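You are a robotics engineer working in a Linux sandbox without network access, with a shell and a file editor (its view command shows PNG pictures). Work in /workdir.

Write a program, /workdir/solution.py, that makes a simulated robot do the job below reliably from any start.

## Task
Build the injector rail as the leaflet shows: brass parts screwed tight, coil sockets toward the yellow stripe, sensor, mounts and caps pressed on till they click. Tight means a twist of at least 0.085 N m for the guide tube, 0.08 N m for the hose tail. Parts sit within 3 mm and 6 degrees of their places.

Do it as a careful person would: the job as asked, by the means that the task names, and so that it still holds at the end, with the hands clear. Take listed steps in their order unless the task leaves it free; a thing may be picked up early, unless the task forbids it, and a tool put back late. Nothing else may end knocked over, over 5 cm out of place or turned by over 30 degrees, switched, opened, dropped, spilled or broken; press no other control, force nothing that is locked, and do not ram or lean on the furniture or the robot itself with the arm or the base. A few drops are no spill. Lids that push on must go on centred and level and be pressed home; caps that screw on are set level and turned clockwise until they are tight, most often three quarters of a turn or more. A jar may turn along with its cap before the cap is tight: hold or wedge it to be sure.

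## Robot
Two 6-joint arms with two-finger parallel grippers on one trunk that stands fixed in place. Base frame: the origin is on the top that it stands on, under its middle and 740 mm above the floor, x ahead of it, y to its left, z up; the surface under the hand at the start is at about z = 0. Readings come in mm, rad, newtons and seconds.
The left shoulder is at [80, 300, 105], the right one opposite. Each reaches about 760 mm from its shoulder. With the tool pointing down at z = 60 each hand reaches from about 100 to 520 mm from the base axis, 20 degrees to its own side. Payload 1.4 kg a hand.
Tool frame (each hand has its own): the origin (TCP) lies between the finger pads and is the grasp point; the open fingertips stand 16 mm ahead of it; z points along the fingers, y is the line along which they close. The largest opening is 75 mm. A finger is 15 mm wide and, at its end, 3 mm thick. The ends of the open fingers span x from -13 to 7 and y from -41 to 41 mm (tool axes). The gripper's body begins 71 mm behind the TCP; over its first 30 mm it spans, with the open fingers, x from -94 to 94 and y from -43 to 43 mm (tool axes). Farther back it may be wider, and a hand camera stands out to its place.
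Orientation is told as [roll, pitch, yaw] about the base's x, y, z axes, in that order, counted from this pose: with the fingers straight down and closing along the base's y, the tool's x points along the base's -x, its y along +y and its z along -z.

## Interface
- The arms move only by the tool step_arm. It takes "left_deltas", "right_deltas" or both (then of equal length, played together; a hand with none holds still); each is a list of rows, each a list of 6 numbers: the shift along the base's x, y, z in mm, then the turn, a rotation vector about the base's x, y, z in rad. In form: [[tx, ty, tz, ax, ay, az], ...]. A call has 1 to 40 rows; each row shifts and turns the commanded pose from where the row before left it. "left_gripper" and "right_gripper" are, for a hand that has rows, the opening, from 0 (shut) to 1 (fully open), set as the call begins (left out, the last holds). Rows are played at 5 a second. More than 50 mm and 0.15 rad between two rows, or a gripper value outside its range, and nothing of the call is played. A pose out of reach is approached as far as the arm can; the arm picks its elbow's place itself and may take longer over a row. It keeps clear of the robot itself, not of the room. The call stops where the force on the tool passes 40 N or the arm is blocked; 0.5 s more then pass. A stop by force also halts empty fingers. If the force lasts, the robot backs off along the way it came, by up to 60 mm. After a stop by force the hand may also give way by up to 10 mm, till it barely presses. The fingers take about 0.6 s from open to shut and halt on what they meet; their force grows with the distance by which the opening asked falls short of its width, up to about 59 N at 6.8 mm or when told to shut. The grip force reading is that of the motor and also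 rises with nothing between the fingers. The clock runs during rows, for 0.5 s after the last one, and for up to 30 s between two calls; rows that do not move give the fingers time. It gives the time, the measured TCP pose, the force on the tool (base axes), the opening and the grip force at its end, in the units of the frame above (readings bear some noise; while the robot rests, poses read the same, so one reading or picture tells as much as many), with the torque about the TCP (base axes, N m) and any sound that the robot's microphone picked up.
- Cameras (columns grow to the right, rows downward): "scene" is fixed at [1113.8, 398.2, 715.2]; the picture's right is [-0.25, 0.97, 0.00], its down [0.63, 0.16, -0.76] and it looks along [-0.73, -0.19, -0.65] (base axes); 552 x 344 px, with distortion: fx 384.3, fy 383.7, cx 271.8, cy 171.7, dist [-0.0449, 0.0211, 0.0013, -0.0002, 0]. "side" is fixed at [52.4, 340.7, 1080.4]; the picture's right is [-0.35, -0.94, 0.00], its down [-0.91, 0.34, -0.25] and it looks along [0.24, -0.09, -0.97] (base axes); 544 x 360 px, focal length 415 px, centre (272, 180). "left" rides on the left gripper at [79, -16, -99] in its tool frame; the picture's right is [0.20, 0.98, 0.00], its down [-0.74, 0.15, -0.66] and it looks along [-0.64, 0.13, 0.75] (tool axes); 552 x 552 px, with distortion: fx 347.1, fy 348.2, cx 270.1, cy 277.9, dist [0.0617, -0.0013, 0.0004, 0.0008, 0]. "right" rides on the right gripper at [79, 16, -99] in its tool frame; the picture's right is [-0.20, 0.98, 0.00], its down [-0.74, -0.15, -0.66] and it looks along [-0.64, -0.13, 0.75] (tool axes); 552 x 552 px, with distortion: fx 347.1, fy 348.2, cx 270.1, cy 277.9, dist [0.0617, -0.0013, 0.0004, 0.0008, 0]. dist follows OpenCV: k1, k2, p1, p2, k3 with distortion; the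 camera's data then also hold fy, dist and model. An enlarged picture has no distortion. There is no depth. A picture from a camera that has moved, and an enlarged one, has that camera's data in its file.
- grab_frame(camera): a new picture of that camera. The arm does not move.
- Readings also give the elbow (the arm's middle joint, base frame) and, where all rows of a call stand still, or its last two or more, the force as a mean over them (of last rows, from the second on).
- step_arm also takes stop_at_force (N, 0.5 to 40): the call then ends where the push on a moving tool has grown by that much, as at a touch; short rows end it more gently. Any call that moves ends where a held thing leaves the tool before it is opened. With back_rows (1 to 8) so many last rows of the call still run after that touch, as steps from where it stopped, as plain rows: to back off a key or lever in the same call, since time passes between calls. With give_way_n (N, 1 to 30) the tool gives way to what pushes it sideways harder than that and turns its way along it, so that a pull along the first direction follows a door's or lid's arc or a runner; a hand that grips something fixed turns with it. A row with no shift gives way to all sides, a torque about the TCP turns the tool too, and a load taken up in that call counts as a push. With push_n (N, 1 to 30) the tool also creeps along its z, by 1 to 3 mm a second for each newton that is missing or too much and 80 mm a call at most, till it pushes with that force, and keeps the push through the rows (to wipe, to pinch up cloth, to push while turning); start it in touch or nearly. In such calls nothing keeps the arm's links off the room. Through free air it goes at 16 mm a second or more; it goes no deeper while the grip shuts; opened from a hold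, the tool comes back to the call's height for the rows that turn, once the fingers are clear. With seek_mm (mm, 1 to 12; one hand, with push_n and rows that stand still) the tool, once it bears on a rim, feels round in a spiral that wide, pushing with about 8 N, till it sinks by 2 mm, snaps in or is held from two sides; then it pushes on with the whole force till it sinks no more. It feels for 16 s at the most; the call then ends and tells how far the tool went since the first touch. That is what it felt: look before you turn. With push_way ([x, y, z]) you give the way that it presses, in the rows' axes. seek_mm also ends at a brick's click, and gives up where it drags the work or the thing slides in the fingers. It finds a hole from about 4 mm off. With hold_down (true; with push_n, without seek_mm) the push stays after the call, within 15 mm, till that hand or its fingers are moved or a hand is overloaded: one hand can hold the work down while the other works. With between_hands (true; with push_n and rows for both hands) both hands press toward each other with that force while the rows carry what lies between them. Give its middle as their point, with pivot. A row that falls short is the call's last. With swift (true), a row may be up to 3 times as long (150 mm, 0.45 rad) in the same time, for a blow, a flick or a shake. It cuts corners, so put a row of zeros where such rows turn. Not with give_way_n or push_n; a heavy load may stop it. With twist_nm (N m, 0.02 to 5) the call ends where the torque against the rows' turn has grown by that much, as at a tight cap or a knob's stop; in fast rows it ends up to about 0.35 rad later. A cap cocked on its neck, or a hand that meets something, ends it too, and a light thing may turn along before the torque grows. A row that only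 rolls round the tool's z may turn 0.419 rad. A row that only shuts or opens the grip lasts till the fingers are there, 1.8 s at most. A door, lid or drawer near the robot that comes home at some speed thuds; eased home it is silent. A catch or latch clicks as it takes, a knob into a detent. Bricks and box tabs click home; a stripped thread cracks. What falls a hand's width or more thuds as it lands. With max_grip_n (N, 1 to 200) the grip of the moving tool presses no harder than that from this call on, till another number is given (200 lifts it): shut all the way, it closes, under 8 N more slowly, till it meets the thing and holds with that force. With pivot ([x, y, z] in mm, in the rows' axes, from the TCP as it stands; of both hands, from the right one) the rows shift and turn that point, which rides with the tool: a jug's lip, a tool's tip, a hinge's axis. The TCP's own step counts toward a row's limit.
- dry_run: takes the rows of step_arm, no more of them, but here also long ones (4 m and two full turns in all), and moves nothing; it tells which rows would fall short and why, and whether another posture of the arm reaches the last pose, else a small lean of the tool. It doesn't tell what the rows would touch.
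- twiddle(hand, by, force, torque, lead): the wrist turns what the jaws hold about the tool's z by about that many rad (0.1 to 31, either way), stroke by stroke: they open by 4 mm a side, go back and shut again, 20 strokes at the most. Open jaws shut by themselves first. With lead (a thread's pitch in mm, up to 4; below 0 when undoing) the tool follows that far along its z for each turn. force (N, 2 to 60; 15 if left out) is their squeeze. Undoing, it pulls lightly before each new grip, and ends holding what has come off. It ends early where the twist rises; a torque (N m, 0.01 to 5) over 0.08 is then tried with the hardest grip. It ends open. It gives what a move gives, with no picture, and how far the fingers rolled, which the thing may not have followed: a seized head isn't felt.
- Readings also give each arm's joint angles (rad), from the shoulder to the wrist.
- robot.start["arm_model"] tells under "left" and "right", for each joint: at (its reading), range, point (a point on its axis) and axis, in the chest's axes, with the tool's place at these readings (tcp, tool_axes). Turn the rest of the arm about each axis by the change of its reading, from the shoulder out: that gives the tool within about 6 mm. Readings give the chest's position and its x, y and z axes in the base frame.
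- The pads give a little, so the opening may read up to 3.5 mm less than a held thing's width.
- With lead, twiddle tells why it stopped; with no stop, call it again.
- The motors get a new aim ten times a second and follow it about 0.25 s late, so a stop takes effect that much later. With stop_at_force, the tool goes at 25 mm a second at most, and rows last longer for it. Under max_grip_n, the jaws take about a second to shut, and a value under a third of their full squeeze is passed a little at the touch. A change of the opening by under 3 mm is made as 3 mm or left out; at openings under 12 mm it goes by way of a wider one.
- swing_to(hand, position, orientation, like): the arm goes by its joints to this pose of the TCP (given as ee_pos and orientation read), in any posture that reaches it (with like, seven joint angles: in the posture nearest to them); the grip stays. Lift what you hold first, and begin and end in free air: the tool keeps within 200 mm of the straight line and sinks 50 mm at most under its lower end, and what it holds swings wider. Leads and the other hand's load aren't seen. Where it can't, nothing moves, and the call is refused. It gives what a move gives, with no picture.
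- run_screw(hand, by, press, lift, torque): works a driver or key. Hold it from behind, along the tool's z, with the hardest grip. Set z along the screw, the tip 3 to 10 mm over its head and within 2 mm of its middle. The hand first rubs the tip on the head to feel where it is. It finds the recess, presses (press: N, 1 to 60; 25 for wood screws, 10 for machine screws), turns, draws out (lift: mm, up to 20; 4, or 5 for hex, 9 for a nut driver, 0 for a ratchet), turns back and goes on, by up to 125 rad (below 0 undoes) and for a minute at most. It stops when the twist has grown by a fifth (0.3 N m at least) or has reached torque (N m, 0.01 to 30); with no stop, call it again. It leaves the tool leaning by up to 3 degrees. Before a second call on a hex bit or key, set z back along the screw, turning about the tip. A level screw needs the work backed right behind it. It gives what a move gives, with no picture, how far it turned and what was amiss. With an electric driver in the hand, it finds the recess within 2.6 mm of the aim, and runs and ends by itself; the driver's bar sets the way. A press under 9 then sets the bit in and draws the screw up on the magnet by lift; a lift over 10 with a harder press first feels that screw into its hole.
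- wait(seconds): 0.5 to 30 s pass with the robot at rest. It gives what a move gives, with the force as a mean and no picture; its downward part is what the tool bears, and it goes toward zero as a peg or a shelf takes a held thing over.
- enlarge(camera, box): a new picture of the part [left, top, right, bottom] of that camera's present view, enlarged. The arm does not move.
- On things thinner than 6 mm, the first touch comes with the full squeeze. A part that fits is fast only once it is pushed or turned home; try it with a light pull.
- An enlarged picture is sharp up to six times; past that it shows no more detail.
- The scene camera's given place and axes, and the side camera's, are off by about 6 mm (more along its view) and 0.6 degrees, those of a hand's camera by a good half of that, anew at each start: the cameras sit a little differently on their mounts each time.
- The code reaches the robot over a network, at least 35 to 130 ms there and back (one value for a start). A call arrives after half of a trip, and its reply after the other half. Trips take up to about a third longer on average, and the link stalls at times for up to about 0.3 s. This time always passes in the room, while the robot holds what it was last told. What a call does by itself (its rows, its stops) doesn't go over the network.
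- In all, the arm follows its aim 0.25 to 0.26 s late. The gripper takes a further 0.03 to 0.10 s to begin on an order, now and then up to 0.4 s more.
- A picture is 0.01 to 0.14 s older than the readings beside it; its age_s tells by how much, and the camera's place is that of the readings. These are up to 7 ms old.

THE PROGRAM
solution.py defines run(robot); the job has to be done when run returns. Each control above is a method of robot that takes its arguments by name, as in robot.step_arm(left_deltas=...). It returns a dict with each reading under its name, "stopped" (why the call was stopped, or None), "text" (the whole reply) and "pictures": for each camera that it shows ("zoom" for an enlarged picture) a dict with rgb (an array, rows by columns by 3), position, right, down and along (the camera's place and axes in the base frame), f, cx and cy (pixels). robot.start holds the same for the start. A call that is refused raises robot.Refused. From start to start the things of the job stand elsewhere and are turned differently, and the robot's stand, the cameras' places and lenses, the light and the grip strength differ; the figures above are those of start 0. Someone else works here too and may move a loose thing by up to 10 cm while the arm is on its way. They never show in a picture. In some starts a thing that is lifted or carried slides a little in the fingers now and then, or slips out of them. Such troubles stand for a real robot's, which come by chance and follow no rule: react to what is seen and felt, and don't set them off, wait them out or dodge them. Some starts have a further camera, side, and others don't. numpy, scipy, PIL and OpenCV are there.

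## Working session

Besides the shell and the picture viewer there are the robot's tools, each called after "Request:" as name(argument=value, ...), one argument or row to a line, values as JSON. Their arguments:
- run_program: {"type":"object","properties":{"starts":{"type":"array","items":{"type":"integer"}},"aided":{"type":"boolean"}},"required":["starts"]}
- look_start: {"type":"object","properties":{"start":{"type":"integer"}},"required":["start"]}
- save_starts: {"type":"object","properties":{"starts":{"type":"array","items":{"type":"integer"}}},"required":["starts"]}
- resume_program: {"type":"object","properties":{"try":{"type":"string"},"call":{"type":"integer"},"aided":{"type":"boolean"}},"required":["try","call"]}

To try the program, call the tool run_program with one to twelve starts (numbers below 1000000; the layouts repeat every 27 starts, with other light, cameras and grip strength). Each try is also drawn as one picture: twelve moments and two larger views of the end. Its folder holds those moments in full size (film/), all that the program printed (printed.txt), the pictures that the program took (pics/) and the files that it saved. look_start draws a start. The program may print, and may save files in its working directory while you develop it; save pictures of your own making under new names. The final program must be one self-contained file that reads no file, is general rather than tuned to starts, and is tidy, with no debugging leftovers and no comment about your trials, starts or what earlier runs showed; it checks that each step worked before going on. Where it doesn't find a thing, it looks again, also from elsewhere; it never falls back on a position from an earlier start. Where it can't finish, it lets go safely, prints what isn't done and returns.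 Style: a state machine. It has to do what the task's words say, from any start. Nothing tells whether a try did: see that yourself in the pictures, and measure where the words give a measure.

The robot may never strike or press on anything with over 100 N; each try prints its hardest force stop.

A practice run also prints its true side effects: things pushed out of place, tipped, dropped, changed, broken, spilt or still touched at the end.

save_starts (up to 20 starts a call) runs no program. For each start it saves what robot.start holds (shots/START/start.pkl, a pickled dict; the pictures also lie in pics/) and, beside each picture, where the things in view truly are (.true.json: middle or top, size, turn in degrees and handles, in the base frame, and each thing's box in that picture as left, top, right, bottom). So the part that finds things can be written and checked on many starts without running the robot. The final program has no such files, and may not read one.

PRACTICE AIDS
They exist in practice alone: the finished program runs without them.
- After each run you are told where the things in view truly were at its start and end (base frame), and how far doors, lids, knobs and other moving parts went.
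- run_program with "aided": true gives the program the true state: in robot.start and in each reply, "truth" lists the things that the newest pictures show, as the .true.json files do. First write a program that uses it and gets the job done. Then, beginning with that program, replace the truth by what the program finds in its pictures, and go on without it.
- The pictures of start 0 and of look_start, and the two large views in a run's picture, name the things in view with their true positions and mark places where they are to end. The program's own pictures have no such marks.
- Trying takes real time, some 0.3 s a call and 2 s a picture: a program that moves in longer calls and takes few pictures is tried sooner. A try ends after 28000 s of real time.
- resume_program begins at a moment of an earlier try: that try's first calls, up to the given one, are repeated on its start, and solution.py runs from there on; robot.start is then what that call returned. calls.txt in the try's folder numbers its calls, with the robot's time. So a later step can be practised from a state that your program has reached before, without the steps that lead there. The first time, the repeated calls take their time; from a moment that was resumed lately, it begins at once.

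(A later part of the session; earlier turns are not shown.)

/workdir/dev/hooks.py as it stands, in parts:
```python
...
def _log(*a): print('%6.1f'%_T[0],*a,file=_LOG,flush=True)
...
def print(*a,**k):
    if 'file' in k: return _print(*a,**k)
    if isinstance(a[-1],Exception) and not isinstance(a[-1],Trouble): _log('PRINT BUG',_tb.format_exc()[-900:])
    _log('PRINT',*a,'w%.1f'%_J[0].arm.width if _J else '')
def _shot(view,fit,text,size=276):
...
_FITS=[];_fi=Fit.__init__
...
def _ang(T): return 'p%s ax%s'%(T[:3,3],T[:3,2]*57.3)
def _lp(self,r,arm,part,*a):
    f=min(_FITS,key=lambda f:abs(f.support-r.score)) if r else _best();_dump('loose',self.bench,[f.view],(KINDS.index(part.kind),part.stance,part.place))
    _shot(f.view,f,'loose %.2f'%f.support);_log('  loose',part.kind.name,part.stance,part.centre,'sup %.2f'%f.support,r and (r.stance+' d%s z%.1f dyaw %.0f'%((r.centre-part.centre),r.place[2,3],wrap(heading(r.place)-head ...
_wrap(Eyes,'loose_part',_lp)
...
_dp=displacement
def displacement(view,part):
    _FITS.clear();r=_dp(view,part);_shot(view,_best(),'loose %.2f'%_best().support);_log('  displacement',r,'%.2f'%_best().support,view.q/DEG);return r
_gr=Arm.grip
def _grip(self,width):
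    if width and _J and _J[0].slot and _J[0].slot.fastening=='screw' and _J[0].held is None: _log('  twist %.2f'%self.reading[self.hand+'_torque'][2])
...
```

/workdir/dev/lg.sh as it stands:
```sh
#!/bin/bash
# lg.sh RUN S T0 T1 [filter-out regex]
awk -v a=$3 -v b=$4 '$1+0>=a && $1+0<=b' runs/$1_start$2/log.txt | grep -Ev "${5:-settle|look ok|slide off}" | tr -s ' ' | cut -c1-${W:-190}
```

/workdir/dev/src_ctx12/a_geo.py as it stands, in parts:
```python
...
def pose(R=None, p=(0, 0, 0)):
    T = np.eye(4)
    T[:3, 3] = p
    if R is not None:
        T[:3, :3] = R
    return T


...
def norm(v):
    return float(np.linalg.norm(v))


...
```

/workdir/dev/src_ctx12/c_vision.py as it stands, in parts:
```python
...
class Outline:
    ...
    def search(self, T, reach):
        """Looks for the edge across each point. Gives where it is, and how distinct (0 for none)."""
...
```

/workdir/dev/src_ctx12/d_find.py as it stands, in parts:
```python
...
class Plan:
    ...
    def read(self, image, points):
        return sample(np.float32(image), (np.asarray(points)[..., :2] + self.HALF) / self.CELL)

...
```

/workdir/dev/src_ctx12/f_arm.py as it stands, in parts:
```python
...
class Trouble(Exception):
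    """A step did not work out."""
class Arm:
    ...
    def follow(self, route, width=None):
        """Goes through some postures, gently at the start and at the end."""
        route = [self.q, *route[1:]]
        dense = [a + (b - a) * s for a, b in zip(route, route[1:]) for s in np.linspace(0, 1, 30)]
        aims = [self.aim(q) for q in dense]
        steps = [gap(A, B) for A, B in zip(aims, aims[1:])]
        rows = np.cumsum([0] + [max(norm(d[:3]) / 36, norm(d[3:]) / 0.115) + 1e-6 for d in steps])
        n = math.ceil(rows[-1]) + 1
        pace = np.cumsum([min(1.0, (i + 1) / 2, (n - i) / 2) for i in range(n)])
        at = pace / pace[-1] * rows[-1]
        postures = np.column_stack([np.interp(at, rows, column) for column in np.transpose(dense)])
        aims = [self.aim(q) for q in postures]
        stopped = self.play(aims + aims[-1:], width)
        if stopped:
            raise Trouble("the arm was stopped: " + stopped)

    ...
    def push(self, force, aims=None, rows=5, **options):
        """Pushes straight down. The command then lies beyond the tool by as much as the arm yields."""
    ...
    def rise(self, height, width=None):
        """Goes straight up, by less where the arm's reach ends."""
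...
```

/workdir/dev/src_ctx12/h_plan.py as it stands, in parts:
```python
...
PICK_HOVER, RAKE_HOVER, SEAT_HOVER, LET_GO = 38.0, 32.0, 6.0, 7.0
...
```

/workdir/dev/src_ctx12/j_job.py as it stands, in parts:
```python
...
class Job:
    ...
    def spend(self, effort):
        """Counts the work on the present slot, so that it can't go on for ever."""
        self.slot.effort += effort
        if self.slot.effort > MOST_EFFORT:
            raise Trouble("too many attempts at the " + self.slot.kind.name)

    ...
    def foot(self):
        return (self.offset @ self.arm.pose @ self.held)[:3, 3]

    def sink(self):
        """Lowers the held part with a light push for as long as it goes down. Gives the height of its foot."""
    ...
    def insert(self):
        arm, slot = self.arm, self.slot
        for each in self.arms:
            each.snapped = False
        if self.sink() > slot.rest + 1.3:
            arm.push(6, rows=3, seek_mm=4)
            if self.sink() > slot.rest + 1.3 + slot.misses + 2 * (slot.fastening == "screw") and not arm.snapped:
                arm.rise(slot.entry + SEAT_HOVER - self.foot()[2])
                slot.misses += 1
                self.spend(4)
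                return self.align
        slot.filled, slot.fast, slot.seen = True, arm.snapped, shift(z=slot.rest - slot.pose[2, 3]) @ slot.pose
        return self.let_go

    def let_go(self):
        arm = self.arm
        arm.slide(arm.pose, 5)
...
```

```bash
cd /workdir; cat > dev/tight.py <<'EOF'
import sys, glob, re
for run in sys.argv[1:]:
    for d in sorted(glob.glob(f'runs/{run}_start*')):
        try: L = open(d+'/log.txt').read().splitlines()
        except Exception: continue
        out = []; last = None; tw = None
        for l in L:
            if ' SCREW ' in l: out.append('|')
            m = re.search(r'  twist (-?[\d.]+)', l)
            if m: tw = m.group(1)
            m = re.search(r'stroke (-?[\d.]+) of ([\d.]+) (\w+)', l)
            if m:
                if m.group(2) == '0.52': out.append('%s%s' % ('S' if last else 'n', tw))
                last = m.group(3) == 'stopped'
        print(d[5:], ' '.join(out))
EOF
python dev/tight.py 026 029 038; W=170 dev/lg.sh 038 117 1290 1386 | grep -v "twist [-0]"
```

```text
026_start38 
026_start41 | SNone
026_start42 
026_start45 
026_start49 
026_start65 
029_start81 | SNone | SNone | SNone | SNone | SNone
029_start82 | SNone | SNone | SNone | SNone | SNone
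029_start83 | SNone | SNone | SNone | SNone
029_start84 | SNone | nNone SNone | SNone | SNone
029_start85 | SNone | SNone | SNone | SNone | SNone
029_start86 | SNone | SNone | SNone | SNone | SNone
029_start87 | SNone | SNone | SNone | SNone | SNone
029_start88 | SNone | SNone | SNone | SNone | SNone
029_start89 | SNone | SNone | SNone | SNone | SNone
029_start90 | SNone | SNone | SNone | SNone | SNone
029_start91 | SNone | SNone | SNone | SNone | SNone
029_start92 | SNone | SNone | SNone | SNone | SNone
038_start108 | S0.24 | S0.32 | S0.28 | S0.25 | S0.30
038_start109 | S0.41 | S0.35 | S0.38 | S0.42 | S0.20
038_start110 | S0.35 | S0.39 | S0.30 | S0.38 | S0.29
038_start111 | S0.40 S0.27 | S0.24 | n0.24 S0.31 | S0.20 | n0.17
038_start112 | S0.30 | S0.23 | S0.42 | S0.43 | S0.20
038_start113 | S0.34 | S0.30 | S0.30 | S0.30 | S0.25
038_start114 | S0.30 | S0.34 | S0.22 | S0.26 | S0.24
038_start115 | S0.41 | S0.31 | S0.25 | S0.23 | S0.29
038_start116 | S0.24 | S0.27 | S0.33 | S0.32 | S0.28
038_start117 | S0.19 | S0.15 | S0.17 | S0.34 | S0.08
038_start118 | S0.44 | S0.22 | S0.32 | S0.29 | S0.23
038_start119 | S0.26 | S0.36 | S0.37 | S0.35 | S0.36
1290.1 CHECK #722 hose tail 104
1290.1 seated hose tail p[ 0.1 -0.1 3.2] ax[-0.2 -0.2 57.3] yaw 10.1 sup 1.00 len 55
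1290.1 SCREW #723 
1305.0 #731 step_arm {'push_n': 2, 'twist_nm': 0.1} F [4.8 2.1 6.7] M [-18. 23. 4.] w 10.9 tcp [334. 514.6 81.3] | 
1313.0 stroke 4.01 of 4.01 None [-1.4 -0.2 1. ]
1324.1 #736 step_arm {'twist_nm': 0.1} F [2.5 1.7 1.7] M [-12. -24. 6.] w 10.9 tcp [334. 515. 82.2] | 
1331.9 stroke 4.00 of 4.01 None [ 0.2 -0.6 0.4]
1343.1 #740 step_arm {'twist_nm': 0.1} F [-5.9 -2.6 -0.6] M [-10. -16. 4.] w 10.9 tcp [333. 515.6 81. ] | 
1350.9 stroke 4.00 of 4.01 None [ 1. -0.4 0.2]
1360.8 #744 step_arm {'twist_nm': 0.1} F [-1.1 -1.3 0.2] M [ 13. -25. 10.] w 10.9 tcp [333.3 516.2 81.1] | 
1368.4 stroke 4.00 of 4.01 None [-0.2 -0.7 0.2]
1377.9 #748 step_arm {'twist_nm': 0.1} F [4.8 3.7 1.9] M [ 0. -10. 5.] w 10.9 tcp [333.9 515.5 81.2] | 
1385.7 stroke 4.00 of 4.01 None [ 0.7 -1.4 -0.6]
```

```bash
cd /workdir; for d in runs/038_start*; do grep PRINT $d/log.txt | sed "s/^/${d##*_start} /" | sed 's/the commanded pose is now the measured one//; s/PRINT Trouble: //; s/the arm was stopped: //' | cut -c1-150; done; W=170 dev/lg.sh 038 108 2010 2130
```

```text
108  472.3 stopped in row 9 (left hand): the held thing left the tool;  w0.0
108 1744.9 stopped in row 4 (left hand): the held thing left the tool;  w0.0
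109 1619.3 PRINT BUG  recent call last):
109 1619.3 max() iterable argument is empty w60.0
109 1839.4 PRINT BUG t call last):
109 1839.4 max() iterable argument is empty w0.0
111 1926.6 PRINT BUG  recent call last):
111 1926.6 max() iterable argument is empty w37.8
111 2293.2 PRINT BUG t call last):
111 2293.2 max() iterable argument is empty w0.0
111 2532.9 the sensor is not in its place w25.5
112 1526.2 PRINT BUG  recent call last):
112 1526.2 max() iterable argument is empty w59.8
113 1507.5 stopped in row 5 (left hand): the held thing left the tool;  w0.0
116  211.7 stopped in row 4 (left hand): the held thing left the tool;  w0.0
117 1441.8 stopped in row 9 (left hand): the held thing left the tool;  w0.0
118 1488.3 PRINT BUG t call last):
118 1488.3 max() iterable argument is empty w36.8
119 1788.5 PRINT BUG t call last):
119 1788.5 max() iterable argument is empty w0.0
2013.4 held ['0.71', '0.69'] w28.7 was p[-0.2 0. 26.2] ax[ 0.1 -0. -57.3] now p[-0.3 0.3 24.6] ax[ 0.9 -0.4 -57.3]
2013.4 amend cost 4.2 tilt -1 -> slot
2013.4 ALIGN #1182 
2017.6 held ['0.70', '0.72'] w28.7 was p[-0.3 0.3 24.6] ax[ 0.9 -0.4 -57.3] now p[-0.5 0.6 25.1] ax[ 0.7 -0.5 -57.3]
2019.5 held ['0.72', '0.72'] w28.7 was p[-0.5 0.6 25.1] ax[ 0.7 -0.5 -57.3] now p[-1.2 0.8 25.5] ax[ 1.4 -0.9 -57.3]
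2024.6 foot [-0.6 0.1 39.8] ax [0.2 0. ]
2024.6 INSERT #1196 
2026.5 #1197 step_arm {'push_n': 3} F [ 3. -1.7 6.4] M [ 2. -2. 2.] w 28.7 tcp [321.1 109. 102.1] | 
2028.5 #1198 step_arm {'push_n': 3} F [ 2.9 -2.8 4.7] M [12. -3. -3.] w 28.7 tcp [321.1 109. 102.1] | 
2045.5 #1199 step_arm {'push_n': 6, 'seek_mm': 4} F [-1.9 1.5 8.7] M [15. 6. 1.] w 28.7 tcp [321.1 107.7 101.3] | the left tool went since the first touch: [0.3, -0.3, 0.
2047.5 #1200 step_arm {'push_n': 3} F [-1.6 1.6 5.7] M [15. 6. 0.] w 28.7 tcp [320.9 107.4 101.5] | 
2049.5 #1201 step_arm {'push_n': 3} F [-2.8 2.2 4.8] M [9. 4. 1.] w 28.7 tcp [320.9 107.4 101.6] | 
2052.4 foot [ 0.9 -2.7 40.8] ax [0.1 0.2]
2052.4 ALIGN #1204 
2054.6 held ['0.72', '0.72'] w28.7 was p[-1.2 0.8 25.5] ax[ 1.4 -0.9 -57.3] now p[-1.2 0.9 25.5] ax[ 1.6 -1. -57.3]
2058.1 foot [-0.1 -0.1 39. ] ax [-0.2 -0. ]
2058.1 INSERT #1212 
2060.1 #1213 step_arm {'push_n': 3} F [ 5.3 -3.9 5.6] M [10. 3. 1.] w 28.7 tcp [321.5 109.3 102.3] | 
2062.1 #1214 step_arm {'push_n': 3} F [ 4.1 -2.9 6.6] M [10. 1. 1.] w 28.7 tcp [321.5 109.4 102.2] | 
2078.8 #1215 step_arm {'push_n': 6, 'seek_mm': 4} F [-3.5 2. 7.1] M [19. 5. 1.] w 28.7 tcp [321.3 108.4 101.4] | the left tool went since the first touch: [0.3, -0.2, 0.0
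2080.8 #1216 step_arm {'push_n': 3} F [-1.2 1.6 6. ] M [17. 9. -1.] w 28.7 tcp [321.5 108.4 101.4] | 
2082.8 #1217 step_arm {'push_n': 3} F [-2.3 2.2 5.8] M [12. 8. 1.] w 28.7 tcp [321.5 108.4 101.6] | 
2085.0 foot [ 3.1 -3.8 39.4] ax [-0.1 0.4]
2085.0 ALIGN #1219 
2087.1 held ['0.73', '0.73'] w28.7 was p[-1.2 0.9 25.5] ax[ 1.6 -1. -57.3] now p[-1.3 0.9 25.5] ax[ 1.8 -1. -57.3]
2089.1 foot [ 0.1 0.1 39.8] ax [-0.1 -0. ]
2089.1 INSERT #1225 
2091.0 #1226 step_arm {'push_n': 3} F [-0.2 -0.1 0.4] M [ 4. -6. 1.] w 28.7 tcp [322.8 110.2 97.2] | 
2093.0 #1227 step_arm {'push_n': 3} F [ 4.4 -2.1 1.7] M [ 4. 6. -1.] w 28.7 tcp [322.3 109.7 75.3] | 
2093.0 foot [ 1. 0. -1.6] ax [-0.5 -0.2]
2093.0 LET_GO #1227 
2096.4 CHECK #1230 coil -21
2096.4 seated coil p[-0.5 -0.2 -2.3] ax[-1.2 -0.2 57.3] yaw -0.2 sup 0.75 len 99
2096.4 FIND #1232 coil 21
2100.2 loose coil upright [-139. -64.4 13.5] sup 0.73 upright d[ 1.1 -0.5 -1.7] z-1.7 dyaw 8
2100.2 PLAN #1235 
2100.2 plan coil upright [-137.8 -64.8 11.8] score 0.73 left cost 3.5 tilt -0 open 48 -> slot
2100.2 APPROACH #1235 
2105.1 loose coil upright [-137.8 -64.8 11.8] sup 0.68 upright d[-2. -0.4 -1. ] z-2.6 dyaw -1
2105.1 PICK #1239 
2111.3 held ['0.62', '0.59'] w28.7 was p[-0. -0. 29.7] ax[ -0. 0. -57.3] now p[ 0.2 0.3 28.2] ax[ 0.8 0.1 -57.3]
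2111.3 amend cost 3.8 tilt -1 -> slot
2111.3 ALIGN #1245 
2117.2 held ['0.74', '0.75'] w28.7 was p[ 0.2 0.3 28.2] ax[ 0.8 0.1 -57.3] now p[ 0.2 0.3 27.9] ax[ 0.9 0.3 -57.3]
2119.3 foot [-0.2 -0.3 39. ] ax [ 0.2 -0. ]
2119.3 INSERT #1251 
2121.3 #1252 step_arm {'push_n': 3} F [-3.5 2.7 -1.8] M [-3. 3. -4.] w 28.7 tcp [326.7 152.6 98.6] | 
2123.3 #1253 step_arm {'push_n': 3} F [-0.3 -0.8 -0.1] M [-1. -2. 0.] w 28.7 tcp [327. 153.2 78.4] | 
2125.3 #1254 step_arm {'push_n': 3} F [ 2.8 -0.2 4.9] M [ 2. 0. -3.] w 28.7 tcp [327.4 153.5 76.2] | 
2125.3 foot [ 1.7 0.5 -2.1] ax [-0.4 -0.3]
2125.3 LET_GO #1254 
2128.8 CHECK #1257 coil 21
2128.8 seated coil p[-0.6 -0.5 -2.4] ax[-1.3 0. 57.3] yaw -0.3 sup 0.74 len 84
2128.8 FIND #1259 coil 63
```

```bash
cd /workdir; for s in 109 111 112 118 119; do grep -B4 -A16 "PRINT BUG" runs/038_start$s/log.txt | grep -v "\^\^" | cut -c1-150 | head -24; echo ------; done
```

```text
1614.8   loose coil upright [  3.2 252.2  13.5] sup 0.83 upright d[ 2.3  1.4 -3.2] z-3.2 dyaw 3
1614.8 PLAN #991 
1614.8   plan coil upright [  5.4 253.6  10.3] score 0.83 left cost 6.4 tilt -0 open 60 -> slot
1614.8 APPROACH #991 
1619.3 PRINT BUG  recent call last):
  File "solution.py", line 2166, in run
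    state = state()
  File "solution.py", line 2812, in g
    r=f(self)
  File "solution.py", line 2470, in approach
    self.part = self.eyes.loose_part(arm, part)
  File "solution.py", line 2723, in g
    _FITS.clear();r=f(self,*a,**k);after(self,r,*a,**k);return r
  File "solution.py", line 2728, in _lp
    f=min(_FITS,key=lambda f:abs(f.support-r.score)) if r else _best();_dump('loose',self.bench,[f.view],(KINDS.index(part.kind),part.stance,part.plac
  File "solution.py", line 2725, in _best
    def _best(): return max(_FITS,key=lambda f:f.support)
--
1836.0   look ok sup 0.91 len 255 sur 0.7
1836.0   seated cap p[-0.2 -0.1  0.3] ax[-0.2 -0.1 57.3] yaw 0.4 sup 0.56 len 40
1836.0 FIND #1163 cap 63
1839.4   look no rail
1839.4 PRINT BUG t call last):
  File "solution.py", line 2166, in run
------
1917.2   loose mount lying [103.7 -75.2  10. ] sup 0.74 lying d[ 0.8 -1.7 -2.3] z-2.3 dyaw -4
1917.2 PLAN #1015 
1917.2   plan mount lying [104.5 -76.9   7.7] score 0.74 left cost 36.4 tilt 100 open 38 -> ('lying', array([-160.,  100.,   10.]))
1917.2 APPROACH #1015 
1926.6 PRINT BUG  recent call last):
  File "solution.py", line 2166, in run
    state = state()
  File "solution.py", line 2812, in g
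    r=f(self)
  File "solution.py", line 2470, in approach
    self.part = self.eyes.loose_part(arm, part)
  File "solution.py", line 2723, in g
    _FITS.clear();r=f(self,*a,**k);after(self,r,*a,**k);return r
  File "solution.py", line 2728, in _lp
    f=min(_FITS,key=lambda f:abs(f.support-r.score)) if r else _best();_dump('loose',self.bench,[f.view],(KINDS.index(part.kind),part.stance,part.plac
  File "solution.py", line 2725, in _best
    def _best(): return max(_FITS,key=lambda f:f.support)
--
2287.0   settle 3.9
2287.0 FIND #1236 sensor -104
2289.3   look no rail
2293.2   look no rail
2293.2 PRINT BUG t call last):
  File "solution.py", line 2166, in run
------
1520.2   loose coil upright [165.4 150.1  13.5] sup 0.81 upright d[ 0.1  2.  -3.7] z-3.7 dyaw -4
1520.2 PLAN #838 
1520.2   plan coil upright [165.5 152.1   9.8] score 0.81 left cost 9.4 tilt 20 open 60 -> slot
1520.2 APPROACH #838 
1526.2 PRINT BUG  recent call last):
  File "solution.py", line 2166, in run
    state = state()
  File "solution.py", line 2812, in g
    r=f(self)
  File "solution.py", line 2470, in approach
    self.part = self.eyes.loose_part(arm, part)
  File "solution.py", line 2723, in g
    _FITS.clear();r=f(self,*a,**k);after(self,r,*a,**k);return r
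  File "solution.py", line 2728, in _lp
    f=min(_FITS,key=lambda f:abs(f.support-r.score)) if r else _best();_dump('loose',self.bench,[f.view],(KINDS.index(part.kind),part.stance,part.plac
  File "solution.py", line 2725, in _best
    def _best(): return max(_FITS,key=lambda f:f.support)
------
1482.2   look ok sup 0.85 len 231 sur 0.7
1482.2   seated coil p[-0.8  0.2 -2.3] ax[-1.3  0.2 57.3] yaw -1.0 sup 0.75 len 97
1482.2 FIND #833 coil 21
1488.3   look no rail
1488.3 PRINT BUG t call last):
  File "solution.py", line 2166, in run
    state = state()
  File "solution.py", line 2812, in g
    r=f(self)
  File "solution.py", line 2371, in find
    self.part = self.eyes.loose_part(self.arm, part)
  File "solution.py", line 2723, in g
    _FITS.clear();r=f(self,*a,**k);after(self,r,*a,**k);return r
  File "solution.py", line 2728, in _lp
    f=min(_FITS,key=lambda f:abs(f.support-r.score)) if r else _best();_dump('loose',self.bench,[f.view],(KINDS.index(part.kind),part.stance,part.plac
  File "solution.py", line 2725, in _best
    def _best(): return max(_FITS,key=lambda f:f.support)
------
1780.1   look ok sup 0.84 len 204 sur 0.8
1780.1   seated cap p[-0.1 -0.1  0.7] ax[ 0.5 -0.  57.3] yaw 1.6 sup 0.99 len 39
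1780.1 FIND #1068 cap 63
1788.5   look no rail
1788.5 PRINT BUG t call last):
  File "solution.py", line 2166, in run
    state = state()
  File "solution.py", line 2812, in g
    r=f(self)
  File "solution.py", line 2371, in find
    self.part = self.eyes.loose_part(self.arm, part)
  File "solution.py", line 2723, in g
    _FITS.clear();r=f(self,*a,**k);after(self,r,*a,**k);return r
  File "solution.py", line 2728, in _lp
    f=min(_FITS,key=lambda f:abs(f.support-r.score)) if r else _best();_dump('loose',self.bench,[f.view],(KINDS.index(part.kind),part.stance,part.plac
  File "solution.py", line 2725, in _best
    def _best(): return max(_FITS,key=lambda f:f.support)
------
```

```bash
cd /workdir; python - <<'EOF'
import re
p='dev/hooks.py'; s=open(p).read()
s=s.replace("""def _lp(self,r,arm,part,*a):
    f=min(""","""def _lp(self,r,arm,part,*a):
    if not _FITS: return _log('  loose',part.kind.name,part.stance,part.centre,'NOTHING THERE')
    f=min(""")
s=s.replace("""    _FITS.clear();r=_dp(view,part);_shot(""","""    _FITS.clear();r=_dp(view,part)
    if not _FITS: return r
    _shot(""")
open(p,'w').write(s)
p='src/j_job.py'; s=open(p).read()
old=s[s.index("        if self.sink() > slot.rest + 1.3:\n"):s.index("        slot.filled, slot.fast, slot.seen = True")]
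new='''        if self.sink() > slot.rest + 1.3:
            found = arm.push(6, rows=3, seek_mm=4)
            high = self.sink() > slot.rest + 1.3 + slot.misses + 2 * (slot.fastening == "screw")
            astray = not found and norm(self.foot()[:2] - slot.pose[:2, 3]) > 4.5
            if (high or astray) and not arm.snapped:
                arm.rise(slot.entry + SEAT_HOVER - self.foot()[2])
                slot.misses += 1
                self.spend(4)
                if slot.misses % 4 == 0:
                    raise Trouble("the %s doesn't go in as it is held" % slot.kind.name)
                return self.align
'''
s=s.replace(old,new); open(p,'w').write(s)
EOF
cat src/g_bench.py; cat src/e_room.py
```

```text
# --------------------------------------------------------------------- bench

BENCH_HALF_WIDTH, BENCH_DEPTH = 520.0, (-350.0, 450.0)
FLOORS = {"brass": 0.1, "blue": 0.12, "green": 0.1, "orange": 0.04, "black": 0.25, "steel": 0.012}
LEAST_SCORE = {"brass": 0.4, "blue": 0.4, "green": 0.35, "orange": 0.35, "black": 0.45, "steel": 0.3}


class Bench:
    """What is known to be where, in the rail's frame."""

    def __init__(self, calibration, arms):
        self.calibration, self.arms = calibration, arms
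        self.slots, self.parts, self.leaflet = assembly(), [], None
        self.failed_poses, self.barred_poses, self.dismissed, self.fallen = [], [], [], set()

    def is_barred(self, T):
        return any(likeness(T, other) > 0.7 for other in self.barred_poses)

    def fitted(self, without=()):
        return [(slot.kind.model, slot.seen) for slot in self.slots if slot.filled and slot not in without]

    def fixtures(self, without=()):
        return [(RAIL, np.eye(4)), (HOLDER, np.eye(4)), *self.fitted(without)]

    def robot_blocks(self):
        stand = self.calibration.stand()
        uprights = MAST + [(*arm_base(hand)[:2], 48, 140) for hand in HANDS]
        return [block(stand, (x, x), (y, y), (0, top), radius) for x, y, radius, top in uprights]

    def parked_balls(self, arm):
        q = park_posture(arm.hand)
        balls = np.concatenate([link_balls(q, arm.hand), [(*apply(forward(q, arm.hand), (-20, 0, -70)), 110)]])
        return np.column_stack([apply(arm.base, balls[:, :3]), balls[:, 3]])

    def tall_blocks(self, arm):
        """The robot with its other arm parked, the leaflet and the neighbours' benches."""
        blocks = self.robot_blocks()
        for other in self.arms:
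            if other is not arm:
                blocks += [pillar(x, y, r, z + r, z - r) for x, y, z, r in self.parked_balls(other)]
        if self.leaflet is None:
            blocks.append(block(np.eye(4), (170, 500), (-330, 330), (0, 280)))
        else:
            blocks.append(block(self.leaflet @ pose(ry(28 * DEG)), (2, 18), (-214, 214), (0, 305)))
            blocks.append(block(self.leaflet, (90, 200), (-150, 150), (0, 160)))
        for side in (1, -1):
            beyond = sorted((side * BENCH_HALF_WIDTH, side * 1200))
            blocks += [block(np.eye(4), (-150, 0), beyond, (0, 90)), block(np.eye(4), (0, 500), beyond, (0, 290))]
        return blocks

    def blocks(self, arm, without=()):
        things = self.fixtures(without) + [(part.kind.model, part.pose) for part in self.parts if part not in without]
        return self.tall_blocks(arm) + [b for model, T in things for b in blocks_of(model, T)]

    def prepare(self, view):
        """Gives a view its camera's pose, and marks where it shows the open table."""
        view.camera = self.calibration.camera(view)
        things = [(RAIL, np.eye(4)), *self.fitted()] + ([] if self.leaflet is None else [(LEAFLET, self.leaflet)])
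        solids = [apply(T, corners) for model, T in things for corners in model.corners]
        for T, half, radius in self.robot_blocks():
            solids.append(apply(inv(T), rod("", radius, -half[2], half[2], sides=12)[1]))
        view.open = view.valid & ~view.cover(solids, inv(view.camera), round(view.f / 170))
        return view

    def find_leaflet(self, views):
        self.leaflet = None
        place = Plan([self.prepare(view) for view in views]).leaflet()
        if place is not None:
            steps = itertools.product(range(-8, 17, 3), range(-48, 49, 3), np.arange(-3, 4, 1.5) * DEG)
            self.leaflet = max((place @ flat(*step) for step in steps), key=lambda T: leaflet_fit(views, T)) @ shift(-4)

    def guises(self, paint):
        """The kinds and stances in which loose parts of some paint may still be found."""
        return [(kind, stance) for kind in KINDS for stance in kind.stances
                if kind.paint == paint and (stance not in kind.rare or kind in self.fallen)
                and any(slot.kind is kind and not slot.filled for slot in self.slots)]

    def within_reach(self, point):
        behind_leaflet = self.leaflet is not None and abs(apply(inv(self.leaflet), point) - (260, 0, 0)).max() < 215
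        return (abs(point[1]) < BENCH_HALF_WIDTH - 15 and BENCH_DEPTH[0] < point[0] < BENCH_DEPTH[1] and not behind_leaflet
                and apply(inv(self.calibration.stand()), point)[0] > -50
                and min(norm(point - arm.shoulder) for arm in self.arms) < 820)

    def lookouts(self):
        """Places all over the bench, so that close views of them show all of it."""
        points = np.array([(x, y, 10.0) for x in range(-260, 401, 150) for y in range(-425, 426, 170)])
        room = distances(self.tall_blocks(self.arms[0]), points)
        return [point for point in points[room > 10] if self.within_reach(point)]

    def detect(self, views):
        """The parts that some views show."""
        plan, found = Plan(views), []
        for paint, floor in FLOORS.items():
            points = [np.array([x, y, 0.0]) for x, y in plan.peaks(paint, floor)] if self.guises(paint) else []
            points = [point for point in points if self.within_reach(point) and not (
                paint in ("steel", "black") and distances(blocks_of(HOLDER, np.eye(4)), point[None])[0] < 5)]
            doubtful = [part for part in found if part.kind is CAP and part.score < 0.7]
            free = (point for point in points if all(
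                norm(part.centre[:2] - point[:2]) > part.kind.radius + 11 for part in found if part not in doubtful))
            for point in itertools.islice(free, 45):
                part = identify(views, point, self.guises(paint))
                if part and part.score > LEAST_SCORE[paint]:
                    rivals = [other for other in found if overlap(part, other)]
                    if all(other in doubtful and outranks(part, other) for other in rivals):
                        found = [other for other in found if other not in rivals] + [part]
        return found

    def update(self, views):
        """Takes in what some views show: parts that have come, moved or gone."""
        found = self.detect(views)
        for known in list(self.parts):
            guises = [guise for guise in self.guises(known.kind.paint) if guise[0] is known.kind]
            if not guises:
                self.forget(known)
            elif not any(part.kind is known.kind and overlap(known, part) for part in found):
                again = identify(views, known.place[:3, 3], guises)
                if again and again.score < 0.45 * known.score and again.seen_from < known.seen_from + 130:
                    self.forget(known)
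        for part in found:
            if all(outranks(part, known) for known in self.parts if overlap(known, part)):
                self.enter(part)

    def enter(self, part):
        """Notes a part in place of those that were thought to be there."""
        mistakes = sum(other.kind is part.kind and norm(other.centre - part.centre) < 16 for other in self.dismissed)
        part.setbacks = max(part.setbacks, 2 * mistakes)
        for known in self.parts:
            if overlap(known, part):
                self.forget(known)
                part.setbacks = max(part.setbacks, known.setbacks * (known.kind is part.kind))
        self.parts.append(part)

    def forget(self, part):
        self.parts = [other for other in self.parts if other is not part]

    def free_spots(self, arms, toward, without):
        """A few places on the table with room around them, in easy reach of some arms, the best first."""
        points = np.array([(x, y, 2.0) for x in range(-240, 241, 20) for y in range(-420, 421, 20)])
        plates = [block(arm.base @ shift(*arm_base(arm.hand)[:2]), (-40, 40), (-105, 105), (0, 4)) for arm in self.arms]
        room = distances(self.blocks(arms[0], without), points)
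        score = np.minimum(room, 85) - np.linalg.norm(points[:, :2] - toward[:2], axis=1) / 14
        score -= np.maximum(150 - distances(self.tall_blocks(arms[0]), points + 140 * UP), 0) * 0.5
        score[(room < 35) | (distances(plates, points) < 30)] = -np.inf
        for arm in arms:
            reach = np.linalg.norm(points[:, :2] - arm.shoulder[:2], axis=1)
            score -= np.maximum(np.abs(reach - 310) - 70, 0) * 0.7
        spots = []
        while len(spots) < 7 and score.max() > -100:
            spots.append(points[score.argmax(), :2])
            score[np.linalg.norm(points[:, :2] - spots[-1], axis=1) < 75] = -np.inf
        return spots


def outranks(new, old):
    """Whether a new sighting counts for more than another at its place. A plunger in the shade may pass for a cap."""
    if new.kind is old.kind:
        return new.seen_from < old.seen_from + 130
    return new.score - 0.12 * (new.kind is CAP) > old.score - 0.12 * (old.kind is CAP)


def overlap(a, b):
    """Whether two parts would stand in each other's room."""
    if norm(a.centre[:2] - b.centre[:2]) > 55:
        return False
    a, b = sorted((a, b), key=lambda part: part.kind.length)
    room = distances(blocks_of(b.kind.model, b.pose), np.array([(*a.centre[:2], b.centre[2])]))[0]
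    return room < a.kind.radius + (3 if a.kind is PLUNGER and b.kind is not PLUNGER else -3)


# ----------------------------------------------------------------- obstacles

def block(T, x, y, z, radius=0.0):
    """An obstacle: a box in the frame T, grown sideways by a radius."""
    low, high = np.array([x, y, z], float).T
    return inv(T @ pose(p=(low + high) / 2)), (high - low) / 2, radius


def pillar(x, y, radius, top, bottom=0.0):
    return block(np.eye(4), (x, x), (y, y), (bottom, top), radius)


def blocks_of(model, T):
    """Obstacles that stand for a model's solids."""
    blocks = []
    for corners, centre, half in zip(model.corners, model.centres, (np.ptp(c, axis=0) / 2 for c in model.corners)):
        if half[2] > 0.5:
            radius = half[:2].max() if len(corners) > 8 else 0.0
            half = half * [0, 0, 1] if radius else half
            blocks.append(block(T, *zip(centre - half, centre + half), radius))
    return blocks


def distances(blocks, points):
    """Each point's distance from the nearest of some obstacles."""
    if not blocks:
        return np.full(len(points), np.inf)
    T, half, radius = (np.array(column) for column in zip(*blocks))
    d = np.abs(points @ T[:, :3, :3].transpose(0, 2, 1) + T[:, None, :3, 3]) - half[:, None]
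    side = (np.hypot(np.maximum(d[..., 0], 0), np.maximum(d[..., 1], 0))
            + np.minimum(np.maximum(d[..., 0], d[..., 1]), 0) - radius[:, None])
    outside = np.hypot(np.maximum(side, 0), np.maximum(d[..., 2], 0))
    return (outside + np.minimum(np.maximum(side, d[..., 2]), 0)).min(0)


def finger_balls():
    sections = [(16, -4.8, 2.5, 2), (9, -11, 3.4, 3), (2, -17.5, 4.3, 3), (-5, -24, 5.1, 4), (-12, -30, 6, 4),
                (-22, -39, 10, 4), (-32, -48, 14, 4), (-43, -66, 18, 5), (-49, -88, 21, 6), (-64, -93, 22, 6)]
    return np.array([(x, y, z, 0) for z, back, thick, n in sections
                     for x in np.linspace(back, 4.8, n) for y in (0, thick)])


FINGER_BALLS = finger_balls()
PALM_BALLS = np.array([(x, y, -68, 12) for x in np.linspace(-82, -6, 4) for y in np.linspace(-37, 37, 4)]
                      + [(-44, 0, z, 32) for z in (-100, -135, -166)] + [(-80, 0, -92, 18)]
                      + [(-10, 0, -112, 12)])
CAMERA_BALLS = np.array([(80, -16, -102, 17), (84, -17, -116, 21),
                         (10, -7, -113, 11), (30, -10, -113, 11), (50, -13, -113, 11)])


def tool_balls(hand, width):
    """Balls (x, y, z, radius) that stand for the hand, in the tool frame."""
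    finger = FINGER_BALLS + [0, width / 2, 0, 0]
    return np.concatenate([finger, finger * [1, -1, 1, 1], PALM_BALLS, CAMERA_BALLS * [1, SIDE[hand], 1, 1]])


def link_balls(q, hand):
    """Balls that stand for the arm between the shoulder and the hand."""
    shoulder, elbow, pitch, yaw = (np.array(p) for p in skeleton(q, hand)[0])
    motor = yaw - 55 * rz(q[0]) @ ry(q[1] + q[2] + q[3])[:, 0]
    centres = [*np.linspace(shoulder, elbow, 6)[1:], *np.linspace(elbow, pitch, 6)[1:], motor]
    return np.column_stack([centres, [40] * 5 + [45] * 4 + [40, 36]])


def load_balls(kind, held):
    """Balls that stand for a part at a pose in the tool frame."""
    model = kind.model
    radii = [max(np.ptp(corners, axis=0)) / 2 for corners in model.corners]
    return np.column_stack([apply(held, model.centres), radii])


GUARD_BALLS = np.array([(-3, 15, -12, 19), (-8, -14, 0, 20), (-35, -2, -66, 48), (-54, -2, -136, 48), (81, -17, -118, 32),
                        (-6, 32, -68, 21), (-6, -26, -63, 25), (-78, 38, -61, 13), (-78, -34, -66, 20)], float)
MAST = [(0, 0, 30, 1200), (0, 0, 55, 45)]
MAST_BLOCKS = [pillar(*upright) for upright in MAST]


def guard_room(q, hand):
    """How far the arm is from where the robot stops it to spare its foot, its upper link or the mast."""
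    joints, T = skeleton(q, hand)
    points, foot = apply(T, GUARD_BALLS[:, :3] * [1, SIDE[hand], 1]), arm_base(hand) + [6, 0, -61]
    rooms = [(joints[3] - arm_base(hand)) @ rz(q[0])[:, 0] - 60]
    if q[2] > 1.6:
        for a, b, radius in ((*np.array(joints[:2]), 42), (foot - [0, 74, 0], foot + [0, 74, 0], 31)):
            along = np.clip((points - a) @ (b - a) / norm(b - a) ** 2, 0, 1)
            rooms.append((np.linalg.norm(points - a - np.outer(along, b - a), axis=1) - GUARD_BALLS[:, 3]).min() - radius)
    if q[0] * SIDE[hand] < -0.8:
        links = link_balls(q, hand)
        rooms.append((distances(MAST_BLOCKS, points) - GUARD_BALLS[:, 3]).min() - 2)
        rooms.append((distances(MAST_BLOCKS, links[:, :3]) - links[:, 3]).min() - 24)
    return min(rooms)


class Space:
    """What one arm, with a given opening and load, has to keep clear of."""

    def __init__(self, arm, blocks, width, load=()):
        self.hand, self.base, self.to_read, self.blocks = arm.hand, arm.base, arm.to_read, blocks
        self.balls = np.concatenate([tool_balls(arm.hand, width), np.reshape(load, (-1, 4))])
        self.centres = np.array([inv(T)[:3, 3] for T, _, _ in blocks])
        self.radii = np.array([norm(half) + radius for _, half, radius in blocks])

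    def near(self, point, reach):
        close = np.linalg.norm(self.centres - point, axis=1) < self.radii + reach
        return [self.blocks[i] for i in np.flatnonzero(close)]

    def room(self, q, floor=None):
        """The least clearance in this posture, up to 40 mm. Where the table's height is given, the tips may touch it."""
        T, links = self.base @ forward(q, self.hand), link_balls(q, self.hand)
        links[:, :3] = apply(self.base, links[:, :3])
        points, radii = apply(T, self.balls[:, :3]), self.balls[:, 3]
        above = points[:, 2] - radii
        if floor is not None:
            above = above[self.balls[:, 2] < -20] - floor
        own = guard_room(self.to_read(q), self.hand) - 2
        hand = distances(self.near(apply(T, (-15, 0, -70)), 175), points) - radii
        arm = distances(self.near(links[7, :3], 260), links[3:, :3]) - links[3:, 3]
        return min(40.0, above.min(), hand.min(), arm.min(), own)

    def is_clear(self, route, margin, ends):
        """Whether a route keeps the margin; near the ends, given as (place, room), it needs no more than they have."""
        for a, b in zip(route, route[1:]):
            n = math.ceil(np.abs((b - a) * [500, 500, 450, 260, 190, 110]).sum() / 14) + 1
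            for share in sorted(np.linspace(0, 1, n + 1), key=lambda s: abs(s - 0.5)):
                q = a + (b - a) * share
                tcp = forward(q, self.hand)[:3, 3]
                if self.room(q) < min(margin, *(room + 0.25 * norm(tcp - place) for place, room in ends)):
                    return False
        return True

    def raised(self, q, height):
        """A posture like q with the hand that much higher, tilted outward where the wrist needs it."""
        T = forward(q, self.hand)
        for tilt in np.arange(0, 50, 7) * DEG:
            for back in (0, 0.6):
                R = rz(q[0]) @ ry(-tilt) @ rz(-q[0]) @ T[:3, :3]
                up = inverse(pose(R, T[:3, 3] + rz(q[0]) @ [-back * height, 0, height]), self.hand)
                if joint_room(up) > 0.04:
                    return up
        return q

    def arches(self, start, goal):
        """Routes from start to goal that go higher and higher."""
        yield [start, goal]
        low = [forward(q, self.hand)[2, 3] for q in (start, goal)]
        for level in (65, 90, 115, 140, 170, 210):
            a, b = (self.raised(q, max(0.0, level - z)) for q, z in zip((start, goal), low))
            yield [start, a, b, goal]
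            yield [start, a, self.raised((a + b) / 2, 45), b, goal]
        a, b = (self.raised(q, max(0.0, 130 - z)) for q, z in zip((start, goal), low))
        for high in ((-0.3, 1.65, 1.45), (-0.6, 1.8, 1.45)):
            folded = [np.array([q[0], *high, 0, q[5]]) for q in (start, goal)]
            yield [start, a, *folded, b, goal]
            yield [start, *folded, goal]

    def detour(self, start, goal, margin, ends):
        """A route through random postures, grown from both ends."""
        trees, random = ([[start]], [[goal]]), np.random.default_rng(0)
        for _ in range(400):
            tree = trees[random.integers(2)]
            q = np.clip(tree[random.integers(len(tree))][-1] + random.normal(0, 0.4, 6) * random.random(),
                        JOINT_LOW + 0.1, JOINT_HIGH - 0.1)
            if joint_room(q) > 0.05 and self.room(q) > margin:
                nearest = [min(tree, key=lambda branch: norm(branch[-1] - q)) for tree in trees]
                joined = [self.is_clear([branch[-1], q], margin, ends) for branch in nearest]
                if all(joined):
                    return nearest[0] + [q] + nearest[1][::-1]
                if any(joined):
                    trees[joined.index(True)].append(nearest[joined.index(True)] + [q])
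        return None

    def route(self, start, goal):
        """Postures that lead from start to goal, as low as the things between them allow; or None."""
        ends = [(forward(q, self.hand)[:3, 3], self.room(q) - 1.5) for q in (start, goal)]
        for margin in (16, 8):
            for route in self.arches(start, goal):
                if self.is_clear(route, margin, ends):
                    return route
        return self.detour(start, goal, 8, ends) or self.detour(start, goal, 3, ends)
```

```bash
cd /workdir; cat src/*.py dev/hooks.py > solution.py; python -c "import ast;ast.parse(open('solution.py').read())"
```

```text
(no output)
```

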